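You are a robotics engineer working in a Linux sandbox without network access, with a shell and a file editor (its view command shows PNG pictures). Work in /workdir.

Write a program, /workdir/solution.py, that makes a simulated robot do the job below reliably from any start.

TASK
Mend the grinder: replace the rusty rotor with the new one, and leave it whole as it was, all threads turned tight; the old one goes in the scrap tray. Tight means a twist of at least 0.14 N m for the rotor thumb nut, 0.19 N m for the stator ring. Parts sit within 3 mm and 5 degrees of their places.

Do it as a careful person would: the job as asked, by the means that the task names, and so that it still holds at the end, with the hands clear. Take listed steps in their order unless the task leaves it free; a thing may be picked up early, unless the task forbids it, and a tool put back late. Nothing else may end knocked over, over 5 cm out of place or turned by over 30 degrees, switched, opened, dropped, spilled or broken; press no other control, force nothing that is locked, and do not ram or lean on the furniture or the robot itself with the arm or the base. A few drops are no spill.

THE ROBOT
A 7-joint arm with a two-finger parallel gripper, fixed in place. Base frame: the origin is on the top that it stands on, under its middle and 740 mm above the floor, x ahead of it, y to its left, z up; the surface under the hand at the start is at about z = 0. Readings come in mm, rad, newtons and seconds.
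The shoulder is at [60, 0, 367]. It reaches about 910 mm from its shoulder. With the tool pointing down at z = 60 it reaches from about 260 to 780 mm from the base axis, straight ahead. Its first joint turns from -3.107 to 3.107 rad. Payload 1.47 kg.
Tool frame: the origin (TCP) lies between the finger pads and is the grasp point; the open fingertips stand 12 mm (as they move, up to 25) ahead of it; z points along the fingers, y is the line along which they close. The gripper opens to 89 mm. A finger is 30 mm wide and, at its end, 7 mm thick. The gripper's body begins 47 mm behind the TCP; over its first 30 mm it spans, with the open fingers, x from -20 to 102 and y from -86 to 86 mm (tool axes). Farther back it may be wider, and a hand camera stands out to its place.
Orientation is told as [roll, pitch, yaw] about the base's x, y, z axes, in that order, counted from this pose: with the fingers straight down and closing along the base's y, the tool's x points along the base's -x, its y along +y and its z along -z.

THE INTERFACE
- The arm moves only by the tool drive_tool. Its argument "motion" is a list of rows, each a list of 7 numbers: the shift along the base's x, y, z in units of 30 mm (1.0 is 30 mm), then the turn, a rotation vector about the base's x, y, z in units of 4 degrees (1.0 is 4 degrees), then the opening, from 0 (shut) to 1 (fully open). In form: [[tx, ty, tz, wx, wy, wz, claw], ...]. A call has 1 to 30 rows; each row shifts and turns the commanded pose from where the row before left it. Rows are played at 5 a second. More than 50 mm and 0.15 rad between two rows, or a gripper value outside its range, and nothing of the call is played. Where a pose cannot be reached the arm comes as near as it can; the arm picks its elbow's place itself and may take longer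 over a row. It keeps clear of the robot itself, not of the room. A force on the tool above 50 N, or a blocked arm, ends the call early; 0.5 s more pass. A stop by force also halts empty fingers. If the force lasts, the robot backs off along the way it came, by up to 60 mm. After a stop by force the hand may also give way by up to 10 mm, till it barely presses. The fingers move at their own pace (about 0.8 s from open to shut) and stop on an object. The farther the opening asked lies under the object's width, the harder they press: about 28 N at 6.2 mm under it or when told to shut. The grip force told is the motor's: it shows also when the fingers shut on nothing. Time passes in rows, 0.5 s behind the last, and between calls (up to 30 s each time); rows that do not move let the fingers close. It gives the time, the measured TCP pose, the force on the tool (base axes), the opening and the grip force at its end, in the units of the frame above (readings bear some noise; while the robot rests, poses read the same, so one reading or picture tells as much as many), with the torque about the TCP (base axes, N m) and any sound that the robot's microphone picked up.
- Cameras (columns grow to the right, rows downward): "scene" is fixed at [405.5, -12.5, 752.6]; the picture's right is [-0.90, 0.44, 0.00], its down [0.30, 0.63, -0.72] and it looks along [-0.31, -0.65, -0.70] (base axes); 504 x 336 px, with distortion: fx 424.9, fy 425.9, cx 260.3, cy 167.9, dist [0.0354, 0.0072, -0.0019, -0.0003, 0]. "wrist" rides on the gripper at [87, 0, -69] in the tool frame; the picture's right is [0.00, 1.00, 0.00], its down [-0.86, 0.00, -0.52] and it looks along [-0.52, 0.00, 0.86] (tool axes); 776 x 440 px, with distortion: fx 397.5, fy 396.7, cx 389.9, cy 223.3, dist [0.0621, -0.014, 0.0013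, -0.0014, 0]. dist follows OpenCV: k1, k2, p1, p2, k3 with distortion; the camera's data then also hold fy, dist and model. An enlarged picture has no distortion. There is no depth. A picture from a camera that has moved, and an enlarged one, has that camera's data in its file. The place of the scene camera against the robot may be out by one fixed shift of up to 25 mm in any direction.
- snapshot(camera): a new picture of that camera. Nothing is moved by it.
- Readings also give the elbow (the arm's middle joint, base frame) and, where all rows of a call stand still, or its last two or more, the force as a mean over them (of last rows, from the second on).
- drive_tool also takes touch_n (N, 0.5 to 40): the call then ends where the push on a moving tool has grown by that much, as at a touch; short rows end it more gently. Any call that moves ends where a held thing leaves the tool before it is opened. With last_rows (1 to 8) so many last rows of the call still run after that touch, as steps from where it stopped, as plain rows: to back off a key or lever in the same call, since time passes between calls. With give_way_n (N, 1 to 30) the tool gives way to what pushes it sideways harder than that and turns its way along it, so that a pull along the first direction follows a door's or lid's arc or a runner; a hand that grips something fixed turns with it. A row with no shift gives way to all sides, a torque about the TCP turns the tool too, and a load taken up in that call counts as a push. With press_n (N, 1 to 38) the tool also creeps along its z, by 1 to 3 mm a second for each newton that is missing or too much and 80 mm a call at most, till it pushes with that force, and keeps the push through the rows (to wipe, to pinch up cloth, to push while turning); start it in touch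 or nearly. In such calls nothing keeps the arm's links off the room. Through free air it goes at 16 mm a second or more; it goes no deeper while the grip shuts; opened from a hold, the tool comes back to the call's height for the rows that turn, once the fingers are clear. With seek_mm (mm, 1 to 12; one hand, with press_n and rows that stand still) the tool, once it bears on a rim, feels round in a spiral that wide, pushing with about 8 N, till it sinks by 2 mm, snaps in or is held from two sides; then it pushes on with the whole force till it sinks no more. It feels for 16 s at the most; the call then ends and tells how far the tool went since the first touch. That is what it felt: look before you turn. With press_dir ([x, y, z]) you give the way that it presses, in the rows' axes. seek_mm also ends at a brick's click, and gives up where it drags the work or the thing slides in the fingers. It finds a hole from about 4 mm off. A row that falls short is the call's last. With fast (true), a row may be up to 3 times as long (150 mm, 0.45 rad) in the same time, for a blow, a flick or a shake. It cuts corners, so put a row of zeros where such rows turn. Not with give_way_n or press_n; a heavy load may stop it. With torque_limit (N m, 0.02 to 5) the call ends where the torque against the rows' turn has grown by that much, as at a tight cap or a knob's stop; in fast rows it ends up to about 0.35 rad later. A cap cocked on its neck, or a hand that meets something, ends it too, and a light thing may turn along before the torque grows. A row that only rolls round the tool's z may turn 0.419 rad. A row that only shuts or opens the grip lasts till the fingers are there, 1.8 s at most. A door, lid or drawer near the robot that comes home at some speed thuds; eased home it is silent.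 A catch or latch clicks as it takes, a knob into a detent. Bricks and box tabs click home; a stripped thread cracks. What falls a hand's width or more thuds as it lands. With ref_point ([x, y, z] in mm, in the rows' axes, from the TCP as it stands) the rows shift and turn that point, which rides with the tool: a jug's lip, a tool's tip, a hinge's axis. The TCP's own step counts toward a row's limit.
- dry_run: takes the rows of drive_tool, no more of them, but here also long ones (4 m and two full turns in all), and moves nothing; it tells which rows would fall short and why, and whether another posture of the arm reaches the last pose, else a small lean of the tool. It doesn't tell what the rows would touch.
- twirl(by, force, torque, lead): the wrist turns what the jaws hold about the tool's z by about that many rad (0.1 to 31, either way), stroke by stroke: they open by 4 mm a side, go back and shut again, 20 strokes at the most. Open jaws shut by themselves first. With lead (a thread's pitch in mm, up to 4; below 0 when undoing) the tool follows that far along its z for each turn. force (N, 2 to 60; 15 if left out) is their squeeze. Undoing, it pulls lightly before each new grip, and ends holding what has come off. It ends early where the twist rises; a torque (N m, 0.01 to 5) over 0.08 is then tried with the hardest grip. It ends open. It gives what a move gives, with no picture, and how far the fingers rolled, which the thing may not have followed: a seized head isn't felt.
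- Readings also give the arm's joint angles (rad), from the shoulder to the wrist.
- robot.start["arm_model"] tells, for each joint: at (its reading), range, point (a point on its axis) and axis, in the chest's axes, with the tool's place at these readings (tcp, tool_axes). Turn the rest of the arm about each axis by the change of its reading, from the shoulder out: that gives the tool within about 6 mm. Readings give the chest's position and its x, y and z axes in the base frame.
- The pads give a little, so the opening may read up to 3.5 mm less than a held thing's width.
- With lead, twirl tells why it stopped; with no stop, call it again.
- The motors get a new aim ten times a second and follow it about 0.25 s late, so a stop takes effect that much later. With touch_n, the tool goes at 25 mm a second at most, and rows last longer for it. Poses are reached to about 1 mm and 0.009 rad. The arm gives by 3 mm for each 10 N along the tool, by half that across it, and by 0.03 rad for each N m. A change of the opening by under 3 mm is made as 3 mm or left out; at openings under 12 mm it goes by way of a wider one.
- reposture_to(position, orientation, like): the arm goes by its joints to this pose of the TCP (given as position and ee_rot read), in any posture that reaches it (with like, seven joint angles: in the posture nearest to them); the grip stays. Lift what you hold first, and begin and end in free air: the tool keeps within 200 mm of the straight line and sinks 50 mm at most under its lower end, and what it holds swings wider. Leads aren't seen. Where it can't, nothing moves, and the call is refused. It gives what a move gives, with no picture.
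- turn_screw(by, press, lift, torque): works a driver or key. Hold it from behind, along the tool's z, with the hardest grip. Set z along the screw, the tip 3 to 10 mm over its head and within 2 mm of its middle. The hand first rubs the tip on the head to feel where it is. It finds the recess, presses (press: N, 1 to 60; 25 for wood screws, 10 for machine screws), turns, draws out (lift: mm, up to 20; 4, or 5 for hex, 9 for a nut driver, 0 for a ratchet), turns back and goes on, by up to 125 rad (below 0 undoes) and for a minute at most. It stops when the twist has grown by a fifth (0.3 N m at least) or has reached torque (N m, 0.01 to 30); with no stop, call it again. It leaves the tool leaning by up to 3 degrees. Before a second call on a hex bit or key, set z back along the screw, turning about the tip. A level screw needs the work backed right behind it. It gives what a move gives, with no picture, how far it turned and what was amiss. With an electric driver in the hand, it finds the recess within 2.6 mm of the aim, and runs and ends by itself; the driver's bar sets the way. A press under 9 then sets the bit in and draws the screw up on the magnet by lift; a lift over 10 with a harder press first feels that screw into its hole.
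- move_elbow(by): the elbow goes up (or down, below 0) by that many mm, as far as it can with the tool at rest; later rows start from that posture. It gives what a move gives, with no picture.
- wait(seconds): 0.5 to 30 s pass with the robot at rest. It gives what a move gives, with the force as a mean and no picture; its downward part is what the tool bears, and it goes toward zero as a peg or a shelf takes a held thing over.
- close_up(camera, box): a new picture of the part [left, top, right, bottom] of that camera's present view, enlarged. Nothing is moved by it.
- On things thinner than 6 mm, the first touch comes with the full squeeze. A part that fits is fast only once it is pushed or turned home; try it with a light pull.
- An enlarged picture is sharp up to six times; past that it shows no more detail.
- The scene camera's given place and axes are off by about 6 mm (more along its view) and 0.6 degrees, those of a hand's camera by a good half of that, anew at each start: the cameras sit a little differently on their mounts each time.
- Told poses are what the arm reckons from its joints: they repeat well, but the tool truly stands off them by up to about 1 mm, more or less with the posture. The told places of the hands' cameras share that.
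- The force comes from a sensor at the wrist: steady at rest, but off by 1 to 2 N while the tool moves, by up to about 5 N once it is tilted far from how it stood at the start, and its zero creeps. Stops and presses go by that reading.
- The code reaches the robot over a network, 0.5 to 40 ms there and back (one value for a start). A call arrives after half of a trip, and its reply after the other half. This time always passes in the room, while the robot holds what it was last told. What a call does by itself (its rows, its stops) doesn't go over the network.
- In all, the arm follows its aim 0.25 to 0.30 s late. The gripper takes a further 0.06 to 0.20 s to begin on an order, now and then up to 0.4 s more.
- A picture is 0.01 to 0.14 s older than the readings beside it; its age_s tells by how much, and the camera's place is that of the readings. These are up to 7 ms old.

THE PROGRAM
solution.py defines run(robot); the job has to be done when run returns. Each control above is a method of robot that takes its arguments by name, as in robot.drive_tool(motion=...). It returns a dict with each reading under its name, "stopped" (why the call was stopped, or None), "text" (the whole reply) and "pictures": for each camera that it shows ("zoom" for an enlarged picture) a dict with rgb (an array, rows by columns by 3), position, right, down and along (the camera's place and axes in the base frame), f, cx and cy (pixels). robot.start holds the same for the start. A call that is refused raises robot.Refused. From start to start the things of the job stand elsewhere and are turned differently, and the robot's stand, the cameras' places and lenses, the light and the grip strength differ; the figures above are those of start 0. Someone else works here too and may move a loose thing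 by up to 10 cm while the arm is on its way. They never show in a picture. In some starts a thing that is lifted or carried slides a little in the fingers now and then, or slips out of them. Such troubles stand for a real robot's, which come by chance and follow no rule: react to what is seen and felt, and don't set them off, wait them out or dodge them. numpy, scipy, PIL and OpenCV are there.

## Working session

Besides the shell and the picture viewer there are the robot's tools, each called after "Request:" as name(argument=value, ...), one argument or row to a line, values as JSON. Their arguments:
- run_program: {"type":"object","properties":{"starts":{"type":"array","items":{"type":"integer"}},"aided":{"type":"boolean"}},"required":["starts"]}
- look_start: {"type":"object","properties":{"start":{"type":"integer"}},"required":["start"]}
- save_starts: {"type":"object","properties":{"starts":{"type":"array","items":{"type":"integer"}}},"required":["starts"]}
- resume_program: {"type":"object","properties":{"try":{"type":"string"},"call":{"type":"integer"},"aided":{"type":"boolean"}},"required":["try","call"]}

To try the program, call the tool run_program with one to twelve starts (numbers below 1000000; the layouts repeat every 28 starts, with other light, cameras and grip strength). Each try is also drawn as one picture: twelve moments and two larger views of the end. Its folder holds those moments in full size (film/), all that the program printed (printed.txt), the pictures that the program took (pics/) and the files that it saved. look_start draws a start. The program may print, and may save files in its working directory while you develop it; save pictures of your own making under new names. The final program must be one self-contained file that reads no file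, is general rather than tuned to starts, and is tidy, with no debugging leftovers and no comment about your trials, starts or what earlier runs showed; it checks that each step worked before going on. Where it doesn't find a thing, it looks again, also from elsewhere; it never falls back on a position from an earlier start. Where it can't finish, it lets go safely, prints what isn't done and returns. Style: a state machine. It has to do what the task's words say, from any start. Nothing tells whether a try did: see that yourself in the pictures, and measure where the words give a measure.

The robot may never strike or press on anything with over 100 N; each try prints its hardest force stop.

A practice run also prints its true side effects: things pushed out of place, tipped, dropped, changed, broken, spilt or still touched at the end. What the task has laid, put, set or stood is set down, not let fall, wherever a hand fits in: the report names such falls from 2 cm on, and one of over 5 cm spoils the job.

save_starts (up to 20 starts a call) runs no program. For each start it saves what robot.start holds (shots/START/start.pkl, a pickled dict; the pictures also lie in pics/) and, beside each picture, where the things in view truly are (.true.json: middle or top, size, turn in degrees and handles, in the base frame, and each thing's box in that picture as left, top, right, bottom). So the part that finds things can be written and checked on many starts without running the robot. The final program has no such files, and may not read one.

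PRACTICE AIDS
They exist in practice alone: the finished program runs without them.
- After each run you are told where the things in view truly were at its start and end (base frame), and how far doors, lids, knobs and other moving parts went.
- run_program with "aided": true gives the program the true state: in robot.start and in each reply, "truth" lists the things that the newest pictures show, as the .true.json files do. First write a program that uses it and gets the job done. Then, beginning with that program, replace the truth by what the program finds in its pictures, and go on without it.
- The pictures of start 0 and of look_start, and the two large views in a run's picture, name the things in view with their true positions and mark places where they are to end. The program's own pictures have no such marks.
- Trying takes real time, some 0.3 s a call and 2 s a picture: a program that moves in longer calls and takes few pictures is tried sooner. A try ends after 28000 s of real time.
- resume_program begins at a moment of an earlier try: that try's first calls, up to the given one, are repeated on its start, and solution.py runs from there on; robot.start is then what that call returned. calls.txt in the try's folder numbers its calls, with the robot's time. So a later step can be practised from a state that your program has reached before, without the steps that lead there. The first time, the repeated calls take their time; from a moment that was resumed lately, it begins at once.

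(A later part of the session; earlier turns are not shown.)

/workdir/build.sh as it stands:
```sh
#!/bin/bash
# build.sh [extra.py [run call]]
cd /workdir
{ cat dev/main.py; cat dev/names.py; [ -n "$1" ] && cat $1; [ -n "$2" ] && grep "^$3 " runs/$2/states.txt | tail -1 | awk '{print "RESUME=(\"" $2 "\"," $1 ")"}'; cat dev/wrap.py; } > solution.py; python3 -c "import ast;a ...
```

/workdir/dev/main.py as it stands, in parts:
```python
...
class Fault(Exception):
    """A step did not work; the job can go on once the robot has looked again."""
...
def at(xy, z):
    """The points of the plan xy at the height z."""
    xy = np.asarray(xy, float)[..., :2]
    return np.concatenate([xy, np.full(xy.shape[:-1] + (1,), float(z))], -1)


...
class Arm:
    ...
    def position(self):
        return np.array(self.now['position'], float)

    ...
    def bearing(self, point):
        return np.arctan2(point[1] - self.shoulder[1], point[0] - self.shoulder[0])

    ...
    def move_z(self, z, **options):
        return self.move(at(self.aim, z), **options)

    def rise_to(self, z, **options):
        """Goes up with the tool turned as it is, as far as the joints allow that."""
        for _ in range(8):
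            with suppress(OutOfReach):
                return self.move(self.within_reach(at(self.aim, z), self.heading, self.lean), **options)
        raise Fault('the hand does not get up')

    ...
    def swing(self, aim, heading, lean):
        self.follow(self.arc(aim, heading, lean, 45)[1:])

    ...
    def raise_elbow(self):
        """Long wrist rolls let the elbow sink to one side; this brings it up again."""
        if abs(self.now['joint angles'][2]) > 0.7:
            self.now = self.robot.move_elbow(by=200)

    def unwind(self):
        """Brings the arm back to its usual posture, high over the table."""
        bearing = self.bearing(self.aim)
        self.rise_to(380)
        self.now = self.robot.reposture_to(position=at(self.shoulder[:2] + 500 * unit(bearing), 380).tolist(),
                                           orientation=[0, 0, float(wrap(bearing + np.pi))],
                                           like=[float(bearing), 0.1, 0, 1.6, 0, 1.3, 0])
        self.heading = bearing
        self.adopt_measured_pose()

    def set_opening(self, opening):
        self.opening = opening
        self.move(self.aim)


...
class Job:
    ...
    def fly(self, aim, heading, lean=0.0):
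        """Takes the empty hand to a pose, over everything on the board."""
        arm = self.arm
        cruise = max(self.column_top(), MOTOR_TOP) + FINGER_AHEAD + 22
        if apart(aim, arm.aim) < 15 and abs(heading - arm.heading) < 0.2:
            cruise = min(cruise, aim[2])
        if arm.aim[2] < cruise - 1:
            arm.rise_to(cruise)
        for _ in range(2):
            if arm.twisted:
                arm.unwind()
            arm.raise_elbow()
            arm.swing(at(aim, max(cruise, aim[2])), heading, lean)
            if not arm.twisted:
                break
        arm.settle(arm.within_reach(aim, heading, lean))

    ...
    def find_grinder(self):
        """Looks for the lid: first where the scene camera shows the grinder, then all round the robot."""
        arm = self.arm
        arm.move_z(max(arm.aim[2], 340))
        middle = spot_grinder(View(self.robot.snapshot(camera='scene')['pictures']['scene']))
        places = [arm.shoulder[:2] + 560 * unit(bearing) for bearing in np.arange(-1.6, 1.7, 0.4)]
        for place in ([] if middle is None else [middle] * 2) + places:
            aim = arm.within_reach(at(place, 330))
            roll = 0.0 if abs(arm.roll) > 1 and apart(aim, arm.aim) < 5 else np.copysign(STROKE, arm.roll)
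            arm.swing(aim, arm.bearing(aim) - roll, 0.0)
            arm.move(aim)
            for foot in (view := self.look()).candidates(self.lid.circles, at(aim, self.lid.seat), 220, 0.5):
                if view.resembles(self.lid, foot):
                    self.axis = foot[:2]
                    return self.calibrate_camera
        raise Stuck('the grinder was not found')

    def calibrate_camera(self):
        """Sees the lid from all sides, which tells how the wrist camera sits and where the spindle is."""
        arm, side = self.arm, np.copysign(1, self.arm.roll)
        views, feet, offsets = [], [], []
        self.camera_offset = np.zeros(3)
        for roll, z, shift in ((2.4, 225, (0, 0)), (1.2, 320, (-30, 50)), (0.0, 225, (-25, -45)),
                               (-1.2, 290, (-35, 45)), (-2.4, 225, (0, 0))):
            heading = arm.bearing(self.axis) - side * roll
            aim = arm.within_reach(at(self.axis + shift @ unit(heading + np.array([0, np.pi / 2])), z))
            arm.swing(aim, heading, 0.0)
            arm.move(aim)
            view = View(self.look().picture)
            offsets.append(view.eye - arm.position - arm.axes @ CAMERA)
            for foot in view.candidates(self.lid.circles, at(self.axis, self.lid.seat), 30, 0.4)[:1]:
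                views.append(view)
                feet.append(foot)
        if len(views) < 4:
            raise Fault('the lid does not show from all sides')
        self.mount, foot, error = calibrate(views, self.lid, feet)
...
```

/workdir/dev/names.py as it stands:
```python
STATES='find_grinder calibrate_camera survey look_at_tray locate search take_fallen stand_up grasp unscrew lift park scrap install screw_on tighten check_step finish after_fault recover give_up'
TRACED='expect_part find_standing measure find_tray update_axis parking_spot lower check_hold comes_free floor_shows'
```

```bash
cd /workdir && python3 - <<'E'
s=open('dev/main.py').read()
def rep(a,b):
    global s
    assert s.count(a)==1,a
    s=s.replace(a,b)
rep('''        bearing = self.bearing(self.aim)
        self.rise_to(380)
        self.now = self.robot.reposture_to(''','''        bearing = self.bearing(self.aim)
        with suppress(Fault):
            self.rise_to(max(self.aim[2], 380))
        if self.position[2] < 300:
            raise Fault('the hand is too low for a change of posture')
        self.now = self.robot.reposture_to(''')
rep('''    def set_opening(self, opening):
''','''    def travel(self, aim, heading, lean=0.0):
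        """Swings the empty hand to a pose, and sees to it that the arm keeps its usual posture."""
        for _ in range(2):
            if self.twisted:
                self.unwind()
            self.raise_elbow()
            self.swing(aim, heading, lean)
            if not self.twisted:
                break

    def set_opening(self, opening):
''')
rep('''        for _ in range(2):
            if arm.twisted:
                arm.unwind()
            arm.raise_elbow()
            arm.swing(at(aim, max(cruise, aim[2])), heading, lean)
            if not arm.twisted:
                break
''','''        arm.travel(at(aim, max(cruise, aim[2])), heading, lean)
''')
rep('''        arm.move_z(max(arm.aim[2], 340))
        middle =''','''        if abs(arm.now['joint angles'][2]) > 0.4:
            arm.unwind()
        arm.rise_to(max(arm.aim[2], 340))
        middle =''')
rep("            arm.swing(aim, arm.bearing(aim) - roll, 0.0)\n","            arm.travel(aim, arm.bearing(aim) - roll)\n")
rep("            arm.swing(aim, heading, 0.0)\n","            arm.travel(aim, heading)\n")
open('dev/main.py','w').write(s)
E
cat > dev/x_head.py <<'E'

def PRE(job):
    def stop():
        T=job.robot.T; j=np.array([[float(x) for x in l.split(' j [')[1].split(']')[0].split(',')] for l in open('log.txt') if ' j [' in l])
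        print('axis err',(job.axis-T['hopper lid']['centre'][:2]).round(1),'rotor',(job.new_rotor.foot[:2]-T['new rotor']['centre'][:2]).round(1),'max j',np.abs(j[3:]).max(0))
    job.begin_step=stop
E
./build.sh dev/x_head.py; grep -n "def find_grinder" -A20 dev/main.py
```

```text
866:    def find_grinder(self):
867-        """Looks for the lid: first where the scene camera shows the grinder, then all round the robot."""
868-        arm = self.arm
869-        if abs(arm.now['joint angles'][2]) > 0.4:
870-            arm.unwind()
871-        arm.rise_to(max(arm.aim[2], 340))
872-        middle = spot_grinder(View(self.robot.snapshot(camera='scene')['pictures']['scene']))
873-        places = [arm.shoulder[:2] + 560 * unit(bearing) for bearing in np.arange(-1.6, 1.7, 0.4)]
874-        for place in ([] if middle is None else [middle] * 2) + places:
875-            aim = arm.within_reach(at(place, 330))
876-            roll = 0.0 if abs(arm.roll) > 1 and apart(aim, arm.aim) < 5 else np.copysign(STROKE, arm.roll)
877-            arm.travel(aim, arm.bearing(aim) - roll)
878-            arm.move(aim)
879-            for foot in (view := self.look()).candidates(self.lid.circles, at(aim, self.lid.seat), 220, 0.5):
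880-                if view.resembles(self.lid, foot):
881-                    self.axis = foot[:2]
882-                    return self.calibrate_camera
883-        raise Stuck('the grinder was not found')
884-
885-    def calibrate_camera(self):
886-        """Sees the lid from all sides, which tells how the wrist camera sits and where the spindle is."""
```

Request:
run_program(
  starts=[109,506,523,536,541,548,551,552,558,568,569,543],
  aided=true,
)

```text
start 109: the program ran to its end; ended at 37 s after 28 calls; force stops 0; side effects: none; picture: runs/048_start109/film.png
truly, at the start (base frame, mm): new rotor middle [483.0, 537.0, 21.0], turned 5.0 degrees; grinder hopper middle [530.0, 375.0, 134.0], turned 90.0 degrees; hopper lid middle [530.0, 375.0, 165.0], turned 90.0 degrees; stator ring middle [530.0, 375.0, 89.0], turned 90.0 degrees; scrap top [505.0, 105.0, 13.0], turned 90.0 degrees; scrap tray middle [505.0, 105.0, 22.0], turned 90.0 degrees
truly, at the end (base frame, mm): new rotor middle [483.0, 537.0, 21.0], turned 5.0 degrees; grinder hopper middle [530.0, 375.0, 134.0], turned 90.0 degrees; hopper lid middle [530.0, 375.0, 165.0], turned 90.0 degrees; stator ring middle [530.0, 375.0, 89.0], turned 90.0 degrees; scrap top [505.0, 105.0, 13.0], turned 90.0 degrees; scrap tray middle [505.0, 105.0, 22.0], turned 90.0 degrees; colloid grinder middle [473.0, 368.0, 56.0], turned 90.0 degrees; grinder kit board middle [485.0, 375.0, 5.0], turned 90.0 degrees
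axis err [ 0.4 -0. ] rotor [ 1.2 -0.6] max j [0.9 0.9 0.5 1.8 0.3 1.4 2.3]
t 37

start 506: the program ran to its end; ended at 38 s after 32 calls; force stops 0; side effects: none; picture: runs/048_start506/film.png
truly, at the start (base frame, mm): new rotor middle [210.0, -365.0, 21.0], turned -55.0 degrees; grinder hopper middle [280.0, -475.0, 134.0], turned 90.0 degrees; hopper lid middle [280.0, -475.0, 165.0], turned 90.0 degrees; stator ring middle [280.0, -475.0, 89.0], turned 90.0 degrees; scrap top [255.0, -745.0, 13.0], turned 90.0 degrees
truly, at the end (base frame, mm): new rotor middle [210.0, -365.0, 21.0], turned -55.0 degrees; grinder hopper middle [280.0, -475.0, 134.0], turned 90.0 degrees; hopper lid middle [280.0, -475.0, 165.0], turned 90.0 degrees; stator ring middle [280.0, -475.0, 89.0], turned 90.0 degrees; scrap top [255.0, -745.0, 13.0], turned 90.0 degrees; scrap tray middle [255.0, -745.0, 22.0], turned 90.0 degrees; colloid grinder middle [223.0, -482.0, 56.0], turned 90.0 degrees; grinder kit board middle [235.0, -475.0, 5.0], turned 90.0 degrees
axis err [ 0.2 -0.4] rotor [1.8 0.3] max j [1.3 0.9 0.8 2.3 0.3 1.5 2.4]
t 38

start 523: the program ran to its end; ended at 41 s after 32 calls; force stops 0; side effects: none; picture: runs/048_start523/film.png
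truly, at the start (base frame, mm): new rotor middle [366.0, 57.0, 21.0], turned 152.0 degrees; grinder hopper middle [534.0, -67.0, 134.0], turned 135.0 degrees; hopper lid middle [534.0, -67.0, 165.0], turned 135.0 degrees; stator ring middle [534.0, -67.0, 89.0], turned 135.0 degrees; scrap top [707.0, -276.0, 13.0], turned 135.0 degrees; colloid grinder middle [499.0, -112.0, 56.0], turned 135.0 degrees; grinder kit board middle [502.0, -99.0, 5.0], turned 135.0 degrees
truly, at the end (base frame, mm): new rotor middle [366.0, 57.0, 21.0], turned 152.0 degrees; grinder hopper middle [534.0, -67.0, 134.0], turned 135.0 degrees; hopper lid middle [534.0, -67.0, 165.0], turned 135.0 degrees; stator ring middle [534.0, -67.0, 89.0], turned 135.0 degrees; scrap top [707.0, -276.0, 13.0], turned 135.0 degrees; scrap tray middle [707.0, -276.0, 22.0], turned 135.0 degrees; colloid grinder middle [499.0, -112.0, 56.0], turned 135.0 degrees; grinder kit board middle [502.0, -99.0, 5.0], turned 135.0 degrees; grinder leaflet middle [369.0, -388.0, 133.0], turned 148.0 degrees
axis err [-0.2 -0.5] rotor [0.  0.6] max j [0.3 0.6 0.3 2.4 0.1 1.3 2.4]
t 41

start 536: the program ran to its end; ended at 37 s after 28 calls; force stops 0; side effects: none; picture: runs/048_start536/film.png
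truly, at the start (base frame, mm): new rotor middle [593.0, -464.0, 21.0], turned -130.0 degrees; grinder hopper middle [325.0, -480.0, 134.0], turned 0.0 degrees; hopper lid middle [325.0, -480.0, 165.0], turned 0.0 degrees; stator ring middle [325.0, -480.0, 89.0], turned 0.0 degrees; scrap top [55.0, -455.0, 13.0], turned 0.0 degrees; grinder leaflet middle [345.0, -124.0, 133.0], turned 10.0 degrees
truly, at the end (base frame, mm): new rotor middle [593.0, -464.0, 21.0], turned -130.0 degrees; grinder hopper middle [325.0, -480.0, 134.0], turned 0.0 degrees; hopper lid middle [325.0, -480.0, 165.0], turned 0.0 degrees; stator ring middle [325.0, -480.0, 89.0], turned 0.0 degrees; scrap top [55.0, -455.0, 13.0], turned 0.0 degrees; scrap tray middle [55.0, -455.0, 22.0], turned 0.0 degrees; colloid grinder middle [318.0, -423.0, 56.0], turned 0.0 degrees; grinder kit board middle [325.0, -435.0, 5.0], turned 0.0 degrees
axis err [-0.1  0. ] rotor [ 0.  -2.2] max j [1.1 0.8 0.6 2.  0.3 1.4 2.4]
t 37

start 541: the program ran to its end; ended at 39 s after 29 calls; force stops 0; side effects: none; picture: runs/048_start541/film.png
truly, at the start (base frame, mm): new rotor middle [483.0, -432.0, 21.0], turned -15.0 degrees; grinder hopper middle [375.0, -530.0, 134.0], turned 0.0 degrees; hopper lid middle [375.0, -530.0, 165.0], turned 0.0 degrees; stator ring middle [375.0, -530.0, 89.0], turned 0.0 degrees; scrap top [105.0, -505.0, 13.0], turned 0.0 degrees; grinder leaflet middle [405.0, -168.0, 133.0], turned -10.0 degrees
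truly, at the end (base frame, mm): grinder hopper middle [375.0, -530.0, 134.0], turned 0.0 degrees; hopper lid middle [375.0, -530.0, 165.0], turned 0.0 degrees; stator ring middle [375.0, -530.0, 89.0], turned 0.0 degrees; scrap top [105.0, -505.0, 13.0], turned 0.0 degrees; scrap tray middle [105.0, -505.0, 22.0], turned 0.0 degrees; colloid grinder middle [368.0, -473.0, 56.0], turned 0.0 degrees; grinder kit board middle [375.0, -485.0, 5.0], turned 0.0 degrees
axis err [0.1 0.3] rotor [ 0.7 -0.9] max j [1.3 0.9 0.5 1.7 0.3 1.5 2.3]
t 39

start 548: the program ran to its end; ended at 34 s after 29 calls; force stops 0; side effects: none; picture: runs/048_start548/film.png
truly, at the start (base frame, mm): new rotor middle [323.0, 362.0, 21.0], turned 5.0 degrees; grinder hopper middle [425.0, 330.0, 134.0], turned 180.0 degrees; hopper lid middle [425.0, 330.0, 165.0], turned 180.0 degrees; stator ring middle [425.0, 330.0, 89.0], turned 180.0 degrees; scrap top [695.0, 305.0, 13.0], turned 180.0 degrees; grinder leaflet middle [460.0, -32.0, 133.0], turned -173.0 degrees; colloid grinder middle [432.0, 273.0, 56.0], turned 180.0 degrees
truly, at the end (base frame, mm): new rotor middle [323.0, 362.0, 21.0], turned 5.0 degrees; grinder hopper middle [425.0, 330.0, 134.0], turned 180.0 degrees; hopper lid middle [425.0, 330.0, 165.0], turned 180.0 degrees; stator ring middle [425.0, 330.0, 89.0], turned 180.0 degrees; scrap top [695.0, 305.0, 13.0], turned 180.0 degrees; scrap tray middle [695.0, 305.0, 22.0], turned 180.0 degrees; colloid grinder middle [432.0, 273.0, 56.0], turned 180.0 degrees; grinder kit board middle [425.0, 285.0, 5.0], turned 180.0 degrees
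axis err [-0.  -0.9] rotor [-0.4  0.1] max j [0.5 0.7 0.6 2.3 0.3 1.3 2.4]
t 34

start 551: the program ran to its end; ended at 41 s after 32 calls; force stops 0; side effects: none; picture: runs/048_start551/film.png
truly, at the start (base frame, mm): new rotor middle [366.0, 57.0, 21.0], turned 152.0 degrees; grinder hopper middle [534.0, -67.0, 134.0], turned 135.0 degrees; hopper lid middle [534.0, -67.0, 165.0], turned 135.0 degrees; stator ring middle [534.0, -67.0, 89.0], turned 135.0 degrees; scrap top [707.0, -276.0, 13.0], turned 135.0 degrees; colloid grinder middle [499.0, -112.0, 56.0], turned 135.0 degrees; grinder kit board middle [502.0, -99.0, 5.0], turned 135.0 degrees
truly, at the end (base frame, mm): new rotor middle [366.0, 57.0, 21.0], turned 152.0 degrees; grinder hopper middle [534.0, -67.0, 134.0], turned 135.0 degrees; hopper lid middle [534.0, -67.0, 165.0], turned 135.0 degrees; stator ring middle [534.0, -67.0, 89.0], turned 135.0 degrees; scrap top [707.0, -276.0, 13.0], turned 135.0 degrees; scrap tray middle [707.0, -276.0, 22.0], turned 135.0 degrees; colloid grinder middle [499.0, -112.0, 56.0], turned 135.0 degrees; grinder kit board middle [502.0, -99.0, 5.0], turned 135.0 degrees; grinder leaflet middle [369.0, -388.0, 133.0], turned 148.0 degrees
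axis err [0.2 1. ] rotor [0.3 3.7] max j [0.2 0.6 0.3 2.4 0.1 1.3 2.4]
t 41

start 552: the program ran to its end; ended at 12 s after 6 calls; force stops 0; side effects: none; picture: runs/048_start552/film.png
truly, at the start (base frame, mm): new rotor middle [419.0, 25.0, 21.0], turned 100.0 degrees; grinder hopper middle [640.0, -103.0, 134.0], turned 135.0 degrees; hopper lid middle [640.0, -103.0, 165.0], turned 135.0 degrees; stator ring middle [640.0, -103.0, 89.0], turned 135.0 degrees; scrap top [813.0, -311.0, 13.0], turned 135.0 degrees; colloid grinder middle [605.0, -148.0, 56.0], turned 135.0 degrees; grinder kit board middle [608.0, -134.0, 5.0], turned 135.0 degrees
truly, at the end (base frame, mm): new rotor middle [419.0, 25.0, 21.0], turned 100.0 degrees; grinder hopper middle [640.0, -103.0, 134.0], turned 135.0 degrees; hopper lid middle [640.0, -103.0, 165.0], turned 135.0 degrees; stator ring middle [640.0, -103.0, 89.0], turned 135.0 degrees; scrap top [813.0, -311.0, 13.0], turned 135.0 degrees; coating pan drum middle [95.0, -944.0, 131.0], turned to 0.0 degrees (shut 0.0, open 360.0)
truly, parts that move: coating pan drum turns from 0 (shut) to 360 (open) degrees: 0 at the start, 0 to 0 on the way, 0 at the end
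imits)
               ~~~~~~~~~~~~~~~~~~~~~^^^^^^^^^^^^^^^^^^^^^^^^^^^^^^^^^^^^^^^^^^
  File "solution.py", line 1386, in f
    if 'centre' in t and k in old and (t['centre'],t['tilt'])!=(old[k]['centre'],old[k]['tilt']):
                                                   ~^^^^^^^^
KeyError: 'tilt'

t 12

start 558: the program ran to its end; ended at 33 s after 28 calls; force stops 0; side effects: none; picture: runs/048_start558/film.png
truly, at the start (base frame, mm): new rotor middle [208.0, 386.0, 21.0], turned -162.0 degrees; grinder hopper middle [425.0, 330.0, 134.0], turned 180.0 degrees; hopper lid middle [425.0, 330.0, 165.0], turned 180.0 degrees; stator ring middle [425.0, 330.0, 89.0], turned 180.0 degrees; scrap top [695.0, 305.0, 13.0], turned 180.0 degrees; grinder leaflet middle [435.0, -75.0, 133.0], turned 175.0 degrees; colloid grinder middle [432.0, 273.0, 56.0], turned 180.0 degrees
truly, at the end (base frame, mm): new rotor middle [208.0, 386.0, 21.0], turned -162.0 degrees; grinder hopper middle [425.0, 330.0, 134.0], turned 180.0 degrees; hopper lid middle [425.0, 330.0, 165.0], turned 180.0 degrees; stator ring middle [425.0, 330.0, 89.0], turned 180.0 degrees; scrap top [695.0, 305.0, 13.0], turned 180.0 degrees; scrap tray middle [695.0, 305.0, 22.0], turned 180.0 degrees; colloid grinder middle [432.0, 273.0, 56.0], turned 180.0 degrees; grinder kit board middle [425.0, 285.0, 5.0], turned 180.0 degrees
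axis err [ 0.3 -0.3] rotor [0.4 1. ] max j [0.5 0.7 0.6 2.3 0.3 1.3 2.4]
t 33

start 568: the program ran to its end; ended at 35 s after 29 calls; force stops 0; side effects: none; picture: runs/048_start568/film.png
truly, at the start (base frame, mm): new rotor middle [707.0, -82.0, 21.0], turned 113.0 degrees; grinder hopper middle [569.0, -110.0, 134.0], turned 45.0 degrees; hopper lid middle [569.0, -110.0, 165.0], turned 45.0 degrees; stator ring middle [569.0, -110.0, 89.0], turned 45.0 degrees; scrap top [361.0, -283.0, 13.0], turned 45.0 degrees; colloid grinder middle [524.0, -74.0, 56.0], turned 45.0 degrees; grinder kit board middle [537.0, -78.0, 5.0], turned 45.0 degrees; scrap tray middle [361.0, -283.0, 22.0], turned 45.0 degrees; grinder leaflet middle [352.0, 197.0, 133.0], turned 28.0 degrees
truly, at the end (base frame, mm): new rotor middle [707.0, -82.0, 21.0], turned 113.0 degrees; grinder hopper middle [569.0, -110.0, 134.0], turned 45.0 degrees; hopper lid middle [569.0, -110.0, 165.0], turned 45.0 degrees; stator ring middle [569.0, -110.0, 89.0], turned 45.0 degrees; scrap top [361.0, -283.0, 13.0], turned 45.0 degrees; scrap tray middle [361.0, -283.0, 22.0], turned 45.0 degrees; colloid grinder middle [524.0, -74.0, 56.0], turned 45.0 degrees; grinder kit board middle [537.0, -78.0, 5.0], turned 45.0 degrees
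axis err [-0.   0.2] rotor [-0.3 -0.6] max j [0.5 0.7 0.2 2.1 0.1 1.3 2.4]
t 35

start 569: the program ran to its end; ended at 34 s after 32 calls; force stops 0; side effects: none; picture: runs/048_start569/film.png
truly, at the start (base frame, mm): new rotor middle [483.0, -432.0, 21.0], turned -15.0 degrees; grinder hopper middle [375.0, -530.0, 134.0], turned 0.0 degrees; hopper lid middle [375.0, -530.0, 165.0], turned 0.0 degrees; stator ring middle [375.0, -530.0, 89.0], turned 0.0 degrees; scrap top [105.0, -505.0, 13.0], turned 0.0 degrees; scrap tray middle [105.0, -505.0, 22.0], turned 0.0 degrees
truly, at the end (base frame, mm): new rotor middle [483.0, -432.0, 21.0], turned -15.0 degrees; grinder hopper middle [375.0, -530.0, 134.0], turned 0.0 degrees; hopper lid middle [375.0, -530.0, 165.0], turned 0.0 degrees; stator ring middle [375.0, -530.0, 89.0], turned 0.0 degrees; scrap top [105.0, -505.0, 13.0], turned 0.0 degrees; scrap tray middle [105.0, -505.0, 22.0], turned 0.0 degrees; colloid grinder middle [368.0, -473.0, 56.0], turned 0.0 degrees; grinder kit board middle [375.0, -485.0, 5.0], turned 0.0 degrees
axis err [1.  0.1] rotor [ 2.3 -2.1] max j [1.8 0.9 0.9 1.7 0.6 1.5 2.5]
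t 34

start 543: the program ran to its end; ended at 27 s after 26 calls; force stops 0; side effects: none; picture: runs/048_start543/film.png
truly, at the start (base frame, mm): new rotor middle [270.0, -344.0, 21.0], turned -84.0 degrees; grinder hopper middle [180.0, -525.0, 134.0], turned 90.0 degrees; hopper lid middle [180.0, -525.0, 165.0], turned 90.0 degrees; stator ring middle [180.0, -525.0, 89.0], turned 90.0 degrees; scrap top [155.0, -795.0, 13.0], turned 90.0 degrees
truly, at the end (base frame, mm): new rotor middle [270.0, -344.0, 21.0], turned -84.0 degrees; grinder hopper middle [180.0, -525.0, 134.0], turned 90.0 degrees; hopper lid middle [180.0, -525.0, 165.0], turned 90.0 degrees; stator ring middle [180.0, -525.0, 89.0], turned 90.0 degrees; scrap top [155.0, -795.0, 13.0], turned 90.0 degrees; colloid grinder middle [123.0, -532.0, 56.0], turned 90.0 degrees; scrap tray middle [155.0, -795.0, 22.0], turned 90.0 degrees; grinder kit board middle [135.0, -525.0, 5.0], turned 90.0 degrees; grinder leaflet middle [-153.0, -505.0, 133.0], turned 98.0 degrees
axis err [1.2 0.4] rotor [1.1 0.5] max j [1.6 0.9 0.3 2.4 0.2 1.5 2.3]
t 27
```

```bash
cd /workdir && sed -i "s/if 'centre' in t and k in old and/if 'centre' in t and 'tilt' in t and k in old and/" dev/wrap.py && cp dev/main.py dev/main_v6.py && cp dev/main.py solution.py && python3 -c "import solution" && awk 'length>120' solution.py; md5sum solution.py
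```

```text
1907c5f972f4dd48918f2685f0260df9  solution.py
```

Request:
run_program(
  starts=[224,225,226,227,228,229,230,231,232,233,234,235],
)

```text
start 224: the program ran to its end; ended at 539 s after 341 calls; force stops 0; side effects: none; picture: runs/049_start224/film.png
truly, at the start (base frame, mm): new rotor middle [171.0, -402.0, 21.0], turned -9.0 degrees; grinder hopper middle [230.0, -525.0, 134.0], turned 90.0 degrees; hopper lid middle [230.0, -525.0, 165.0], turned 90.0 degrees; stator ring middle [230.0, -525.0, 89.0], turned 90.0 degrees; scrap top [205.0, -795.0, 13.0], turned 90.0 degrees; colloid grinder middle [173.0, -532.0, 56.0], turned 90.0 degrees
truly, at the end (base frame, mm): grinder hopper middle [229.0, -524.0, 134.0], turned 96.0 degrees; hopper lid middle [229.0, -523.0, 165.0], turned 90.0 degrees; stator ring middle [230.0, -525.0, 89.0], turned 155.0 degrees; rusty rotor middle [202.0, -779.0, 25.0], turned 86.0 degrees; scrap top [205.0, -795.0, 13.0], turned 90.0 degrees; colloid grinder middle [173.0, -532.0, 56.0], turned 90.0 degrees; grinder kit board middle [185.0, -525.0, 5.0], turned 90.0 degrees; scrap tray middle [205.0, -795.0, 22.0], turned 90.0 degrees
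The grinder is whole and tight with its new rotor; the rusty one lies in the scrap tray.

start 225: the program ran to its end; ended at 524 s after 337 calls; force stops 0; side effects: none; picture: runs/049_start225/film.png
truly, at the start (base frame, mm): new rotor middle [328.0, -419.0, 21.0], turned 126.0 degrees; grinder hopper middle [330.0, -525.0, 134.0], turned 90.0 degrees; hopper lid middle [330.0, -525.0, 165.0], turned 90.0 degrees; stator ring middle [330.0, -525.0, 89.0], turned 90.0 degrees; scrap top [305.0, -795.0, 13.0], turned 90.0 degrees
truly, at the end (base frame, mm): grinder hopper middle [330.0, -525.0, 134.0], turned 96.0 degrees; hopper lid middle [330.0, -524.0, 165.0], turned 90.0 degrees; stator ring middle [330.0, -525.0, 89.0], turned 163.0 degrees; rusty rotor middle [306.0, -783.0, 25.0], turned 79.0 degrees; scrap top [305.0, -795.0, 13.0], turned 90.0 degrees; colloid grinder middle [273.0, -532.0, 56.0], turned 90.0 degrees; grinder kit board middle [285.0, -525.0, 5.0], turned 90.0 degrees; grinder leaflet middle [5.0, -473.0, 133.0], turned 95.0 degrees; scrap tray middle [305.0, -795.0, 22.0], turned 90.0 degrees
The grinder is whole and tight with its new rotor; the rusty one lies in the scrap tray.

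start 226: the program ran to its end; ended at 539 s after 351 calls; force stops 0; side effects: none; picture: runs/049_start226/film.png
truly, at the start (base frame, mm): new rotor middle [210.0, -365.0, 21.0], turned -55.0 degrees; grinder hopper middle [280.0, -475.0, 134.0], turned 90.0 degrees; hopper lid middle [280.0, -475.0, 165.0], turned 90.0 degrees; stator ring middle [280.0, -475.0, 89.0], turned 90.0 degrees; scrap top [255.0, -745.0, 13.0], turned 90.0 degrees; colloid grinder middle [223.0, -482.0, 56.0], turned 90.0 degrees; grinder kit board middle [235.0, -475.0, 5.0], turned 90.0 degrees
truly, at the end (base frame, mm): grinder hopper middle [280.0, -475.0, 134.0], turned 90.0 degrees; hopper lid middle [279.0, -475.0, 165.0], turned 90.0 degrees; stator ring middle [280.0, -475.0, 89.0], turned -72.0 degrees; rusty rotor middle [251.0, -728.0, 25.0], turned 81.0 degrees; scrap top [255.0, -745.0, 13.0], turned 90.0 degrees; colloid grinder middle [223.0, -482.0, 56.0], turned 90.0 degrees; grinder kit board middle [235.0, -475.0, 5.0], turned 90.0 degrees; scrap tray middle [255.0, -745.0, 22.0], turned 90.0 degrees
The grinder is whole and tight with its new rotor; the rusty one lies in the scrap tray.

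start 227: the program ran to its end; ended at 532 s after 338 calls; force stops 0; side effects: none; picture: runs/049_start227/film.png
truly, at the start (base frame, mm): new rotor middle [299.0, -293.0, 21.0], turned 146.0 degrees; grinder hopper middle [330.0, -525.0, 134.0], turned 90.0 degrees; hopper lid middle [330.0, -525.0, 165.0], turned 90.0 degrees; stator ring middle [330.0, -525.0, 89.0], turned 90.0 degrees; scrap top [305.0, -795.0, 13.0], turned 90.0 degrees
truly, at the end (base frame, mm): grinder hopper middle [330.0, -525.0, 134.0], turned 90.0 degrees; hopper lid middle [329.0, -525.0, 165.0], turned 90.0 degrees; stator ring middle [330.0, -525.0, 89.0], turned 165.0 degrees; rusty rotor middle [299.0, -785.0, 25.0], turned 76.0 degrees; scrap top [305.0, -795.0, 13.0], turned 90.0 degrees; colloid grinder middle [273.0, -532.0, 56.0], turned 90.0 degrees; grinder kit board middle [285.0, -525.0, 5.0], turned 90.0 degrees; scrap tray middle [305.0, -795.0, 22.0], turned 90.0 degrees; grinder leaflet middle [-22.0, -505.0, 133.0], turned 86.0 degrees
The grinder is whole and tight with its new rotor; the rusty one lies in the scrap tray.

start 228: the program ran to its end; ended at 557 s after 373 calls; force stops 0; side effects: none; picture: runs/049_start228/film.png
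truly, at the start (base frame, mm): new rotor middle [593.0, -464.0, 21.0], turned -130.0 degrees; grinder hopper middle [325.0, -480.0, 134.0], turned 0.0 degrees; hopper lid middle [325.0, -480.0, 165.0], turned 0.0 degrees; stator ring middle [325.0, -480.0, 89.0], turned 0.0 degrees; scrap top [55.0, -455.0, 13.0], turned 0.0 degrees; colloid grinder middle [318.0, -423.0, 56.0], turned 0.0 degrees; grinder leaflet middle [345.0, -124.0, 133.0], turned 10.0 degrees; grinder kit board middle [325.0, -435.0, 5.0], turned 0.0 degrees
truly, at the end (base frame, mm): grinder hopper middle [326.0, -480.0, 134.0], turned 0.0 degrees; hopper lid middle [326.0, -480.0, 165.0], turned 0.0 degrees; stator ring middle [325.0, -480.0, 89.0], turned 139.0 degrees; rusty rotor middle [57.0, -455.0, 25.0], turned -29.0 degrees; scrap top [55.0, -455.0, 13.0], turned 0.0 degrees; colloid grinder middle [318.0, -423.0, 56.0], turned 0.0 degrees; grinder kit board middle [325.0, -435.0, 5.0], turned 0.0 degrees; scrap tray middle [55.0, -455.0, 22.0], turned 0.0 degrees; grinder leaflet middle [345.0, -124.0, 133.0], turned 10.0 degrees
The grinder is whole and tight with its new rotor; the rusty one lies in the scrap tray.

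start 229: the program ran to its end; ended at 501 s after 339 calls; force stops 0; side effects: none; picture: runs/049_start229/film.png
truly, at the start (base frame, mm): new rotor middle [428.0, -298.0, 21.0], turned -22.0 degrees; grinder hopper middle [380.0, -425.0, 134.0], turned 90.0 degrees; hopper lid middle [380.0, -425.0, 165.0], turned 90.0 degrees; stator ring middle [380.0, -425.0, 89.0], turned 90.0 degrees; scrap top [355.0, -695.0, 13.0], turned 90.0 degrees; colloid grinder middle [323.0, -432.0, 56.0], turned 90.0 degrees; grinder kit board middle [335.0, -425.0, 5.0], turned 90.0 degrees; grinder leaflet middle [25.0, -451.0, 133.0], turned 75.0 degrees
truly, at the end (base frame, mm): grinder hopper middle [380.0, -424.0, 134.0], turned 90.0 degrees; hopper lid middle [380.0, -424.0, 165.0], turned 90.0 degrees; stator ring middle [380.0, -425.0, 89.0], turned 153.0 degrees; rusty rotor middle [348.0, -678.0, 25.0], turned 75.0 degrees; scrap top [355.0, -695.0, 13.0], turned 90.0 degrees; colloid grinder middle [323.0, -432.0, 56.0], turned 90.0 degrees; grinder kit board middle [335.0, -425.0, 5.0], turned 90.0 degrees; scrap tray middle [355.0, -695.0, 22.0], turned 90.0 degrees; grinder leaflet middle [25.0, -451.0, 133.0], turned 75.0 degrees
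The grinder is whole and tight with its new rotor; the rusty one lies in the scrap tray.

start 230: the program ran to its end; ended at 537 s after 351 calls; force stops 0; side effects: none; picture: runs/049_start230/film.png
truly, at the start (base frame, mm): new rotor middle [368.0, -281.0, 21.0], turned 92.0 degrees; grinder hopper middle [330.0, -525.0, 134.0], turned 90.0 degrees; hopper lid middle [330.0, -525.0, 165.0], turned 90.0 degrees; stator ring middle [330.0, -525.0, 89.0], turned 90.0 degrees; scrap top [305.0, -795.0, 13.0], turned 90.0 degrees; colloid grinder middle [273.0, -532.0, 56.0], turned 90.0 degrees; grinder kit board middle [285.0, -525.0, 5.0], turned 90.0 degrees
truly, at the end (base frame, mm): grinder hopper middle [331.0, -525.0, 134.0], turned 105.0 degrees; hopper lid middle [331.0, -526.0, 165.0], turned 90.0 degrees; stator ring middle [330.0, -525.0, 89.0], turned 164.0 degrees; rusty rotor middle [301.0, -779.0, 25.0], turned 78.0 degrees; scrap top [305.0, -795.0, 13.0], turned 90.0 degrees; colloid grinder middle [273.0, -532.0, 56.0], turned 90.0 degrees; grinder kit board middle [285.0, -525.0, 5.0], turned 90.0 degrees; scrap tray middle [305.0, -795.0, 22.0], turned 90.0 degrees; grinder leaflet middle [-40.0, -478.0, 133.0], turned 107.0 degrees
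The grinder is whole and tight with its new rotor; the rusty one lies in the scrap tray.

start 231: the program ran to its end; ended at 539 s after 337 calls; force stops 0; side effects: none; picture: runs/049_start231/film.png
truly, at the start (base frame, mm): new rotor middle [193.0, -355.0, 21.0], turned 124.0 degrees; grinder hopper middle [230.0, -525.0, 134.0], turned 90.0 degrees; hopper lid middle [230.0, -525.0, 165.0], turned 90.0 degrees; stator ring middle [230.0, -525.0, 89.0], turned 90.0 degrees; scrap top [205.0, -795.0, 13.0], turned 90.0 degrees; grinder leaflet middle [-104.0, -598.0, 133.0], turned 91.0 degrees; colloid grinder middle [173.0, -532.0, 56.0], turned 90.0 degrees
truly, at the end (base frame, mm): grinder hopper middle [231.0, -524.0, 134.0], turned 96.0 degrees; hopper lid middle [231.0, -525.0, 165.0], turned 90.0 degrees; stator ring middle [230.0, -525.0, 89.0], turned 160.0 degrees; rusty rotor middle [204.0, -784.0, 25.0], turned 86.0 degrees; scrap top [205.0, -795.0, 13.0], turned 90.0 degrees; colloid grinder middle [173.0, -532.0, 56.0], turned 90.0 degrees; grinder kit board middle [185.0, -525.0, 5.0], turned 90.0 degrees; scrap tray middle [205.0, -795.0, 22.0], turned 90.0 degrees; grinder leaflet middle [-104.0, -598.0, 133.0], turned 91.0 degrees
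The grinder is whole and tight with its new rotor; the rusty one lies in the scrap tray.

start 232: the program ran to its end; ended at 565 s after 366 calls; force stops 0; side effects: none; picture: runs/049_start232/film.png
truly, at the start (base frame, mm): new rotor middle [707.0, -82.0, 21.0], turned 113.0 degrees; grinder hopper middle [569.0, -110.0, 134.0], turned 45.0 degrees; hopper lid middle [569.0, -110.0, 165.0], turned 45.0 degrees; stator ring middle [569.0, -110.0, 89.0], turned 45.0 degrees; scrap top [361.0, -283.0, 13.0], turned 45.0 degrees; scrap tray middle [361.0, -283.0, 22.0], turned 45.0 degrees
truly, at the end (base frame, mm): grinder hopper middle [570.0, -110.0, 134.0], turned 45.0 degrees; hopper lid middle [571.0, -110.0, 165.0], turned 45.0 degrees; stator ring middle [570.0, -110.0, 89.0], turned 121.0 degrees; rusty rotor middle [361.0, -283.0, 25.0], turned 18.0 degrees; scrap top [361.0, -283.0, 13.0], turned 45.0 degrees; colloid grinder middle [525.0, -74.0, 56.0], turned 45.0 degrees; grinder kit board middle [538.0, -78.0, 5.0], turned 45.0 degrees; scrap tray middle [361.0, -283.0, 22.0], turned 45.0 degrees; grinder leaflet middle [352.0, 197.0, 133.0], turned 28.0 degrees
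The grinder is whole and tight with its new rotor; the rusty one lies in the scrap tray.

start 233: the program ran to its end; ended at 507 s after 332 calls; force stops 0; side effects: none; picture: runs/049_start233/film.png
truly, at the start (base frame, mm): new rotor middle [483.0, -432.0, 21.0], turned -15.0 degrees; grinder hopper middle [375.0, -530.0, 134.0], turned 0.0 degrees; hopper lid middle [375.0, -530.0, 165.0], turned 0.0 degrees; stator ring middle [375.0, -530.0, 89.0], turned 0.0 degrees; scrap top [105.0, -505.0, 13.0], turned 0.0 degrees; scrap tray middle [105.0, -505.0, 22.0], turned 0.0 degrees
truly, at the end (base frame, mm): grinder hopper middle [375.0, -530.0, 134.0], turned 0.0 degrees; hopper lid middle [375.0, -530.0, 165.0], turned 0.0 degrees; stator ring middle [375.0, -530.0, 89.0], turned 67.0 degrees; rusty rotor middle [106.0, -505.0, 25.0], turned -25.0 degrees; scrap top [105.0, -505.0, 13.0], turned 0.0 degrees; colloid grinder middle [368.0, -473.0, 56.0], turned 0.0 degrees; grinder kit board middle [375.0, -485.0, 5.0], turned 0.0 degrees; scrap tray middle [105.0, -505.0, 22.0], turned 0.0 degrees; grinder leaflet middle [405.0, -168.0, 133.0], turned -10.0 degrees
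The grinder is whole and tight with its new rotor; the rusty one lies in the scrap tray.

start 234: the program ran to its end; ended at 505 s after 337 calls; force stops 0; side effects: none; picture: runs/049_start234/film.png
truly, at the start (base frame, mm): new rotor middle [276.0, -260.0, 21.0], turned -59.0 degrees; grinder hopper middle [330.0, -475.0, 134.0], turned 90.0 degrees; hopper lid middle [330.0, -475.0, 165.0], turned 90.0 degrees; stator ring middle [330.0, -475.0, 89.0], turned 90.0 degrees; scrap top [305.0, -745.0, 13.0], turned 90.0 degrees; colloid grinder middle [273.0, -482.0, 56.0], turned 90.0 degrees
truly, at the end (base frame, mm): grinder hopper middle [330.0, -475.0, 134.0], turned 90.0 degrees; hopper lid middle [330.0, -475.0, 165.0], turned 90.0 degrees; stator ring middle [330.0, -475.0, 89.0], turned 163.0 degrees; rusty rotor middle [299.0, -727.0, 25.0], turned 79.0 degrees; scrap top [305.0, -745.0, 13.0], turned 90.0 degrees; colloid grinder middle [273.0, -482.0, 56.0], turned 90.0 degrees; grinder kit board middle [285.0, -475.0, 5.0], turned 90.0 degrees; scrap tray middle [305.0, -745.0, 22.0], turned 90.0 degrees; grinder leaflet middle [-26.0, -578.0, 133.0], turned 75.0 degrees
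The grinder is whole and tight with its new rotor; the rusty one lies in the scrap tray.

start 235: the program ran to its end; ended at 514 s after 336 calls; force stops 0; side effects: none; picture: runs/049_start235/film.png
truly, at the start (base frame, mm): new rotor middle [270.0, -344.0, 21.0], turned -84.0 degrees; grinder hopper middle [180.0, -525.0, 134.0], turned 90.0 degrees; hopper lid middle [180.0, -525.0, 165.0], turned 90.0 degrees; stator ring middle [180.0, -525.0, 89.0], turned 90.0 degrees; scrap top [155.0, -795.0, 13.0], turned 90.0 degrees; grinder leaflet middle [-153.0, -505.0, 133.0], turned 98.0 degrees; colloid grinder middle [123.0, -532.0, 56.0], turned 90.0 degrees
truly, at the end (base frame, mm): grinder hopper middle [181.0, -525.0, 134.0], turned 89.0 degrees; hopper lid middle [182.0, -525.0, 165.0], turned 90.0 degrees; stator ring middle [181.0, -525.0, 89.0], turned 157.0 degrees; colloid grinder middle [124.0, -532.0, 56.0], turned 90.0 degrees; grinder kit board middle [135.0, -525.0, 5.0], turned 90.0 degrees; grinder leaflet middle [-153.0, -505.0, 133.0], turned 98.0 degrees; scrap tray middle [156.0, -795.0, 22.0], turned 90.0 degrees
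The grinder is whole and tight with its new rotor; the rusty one lies in the scrap tray.
```

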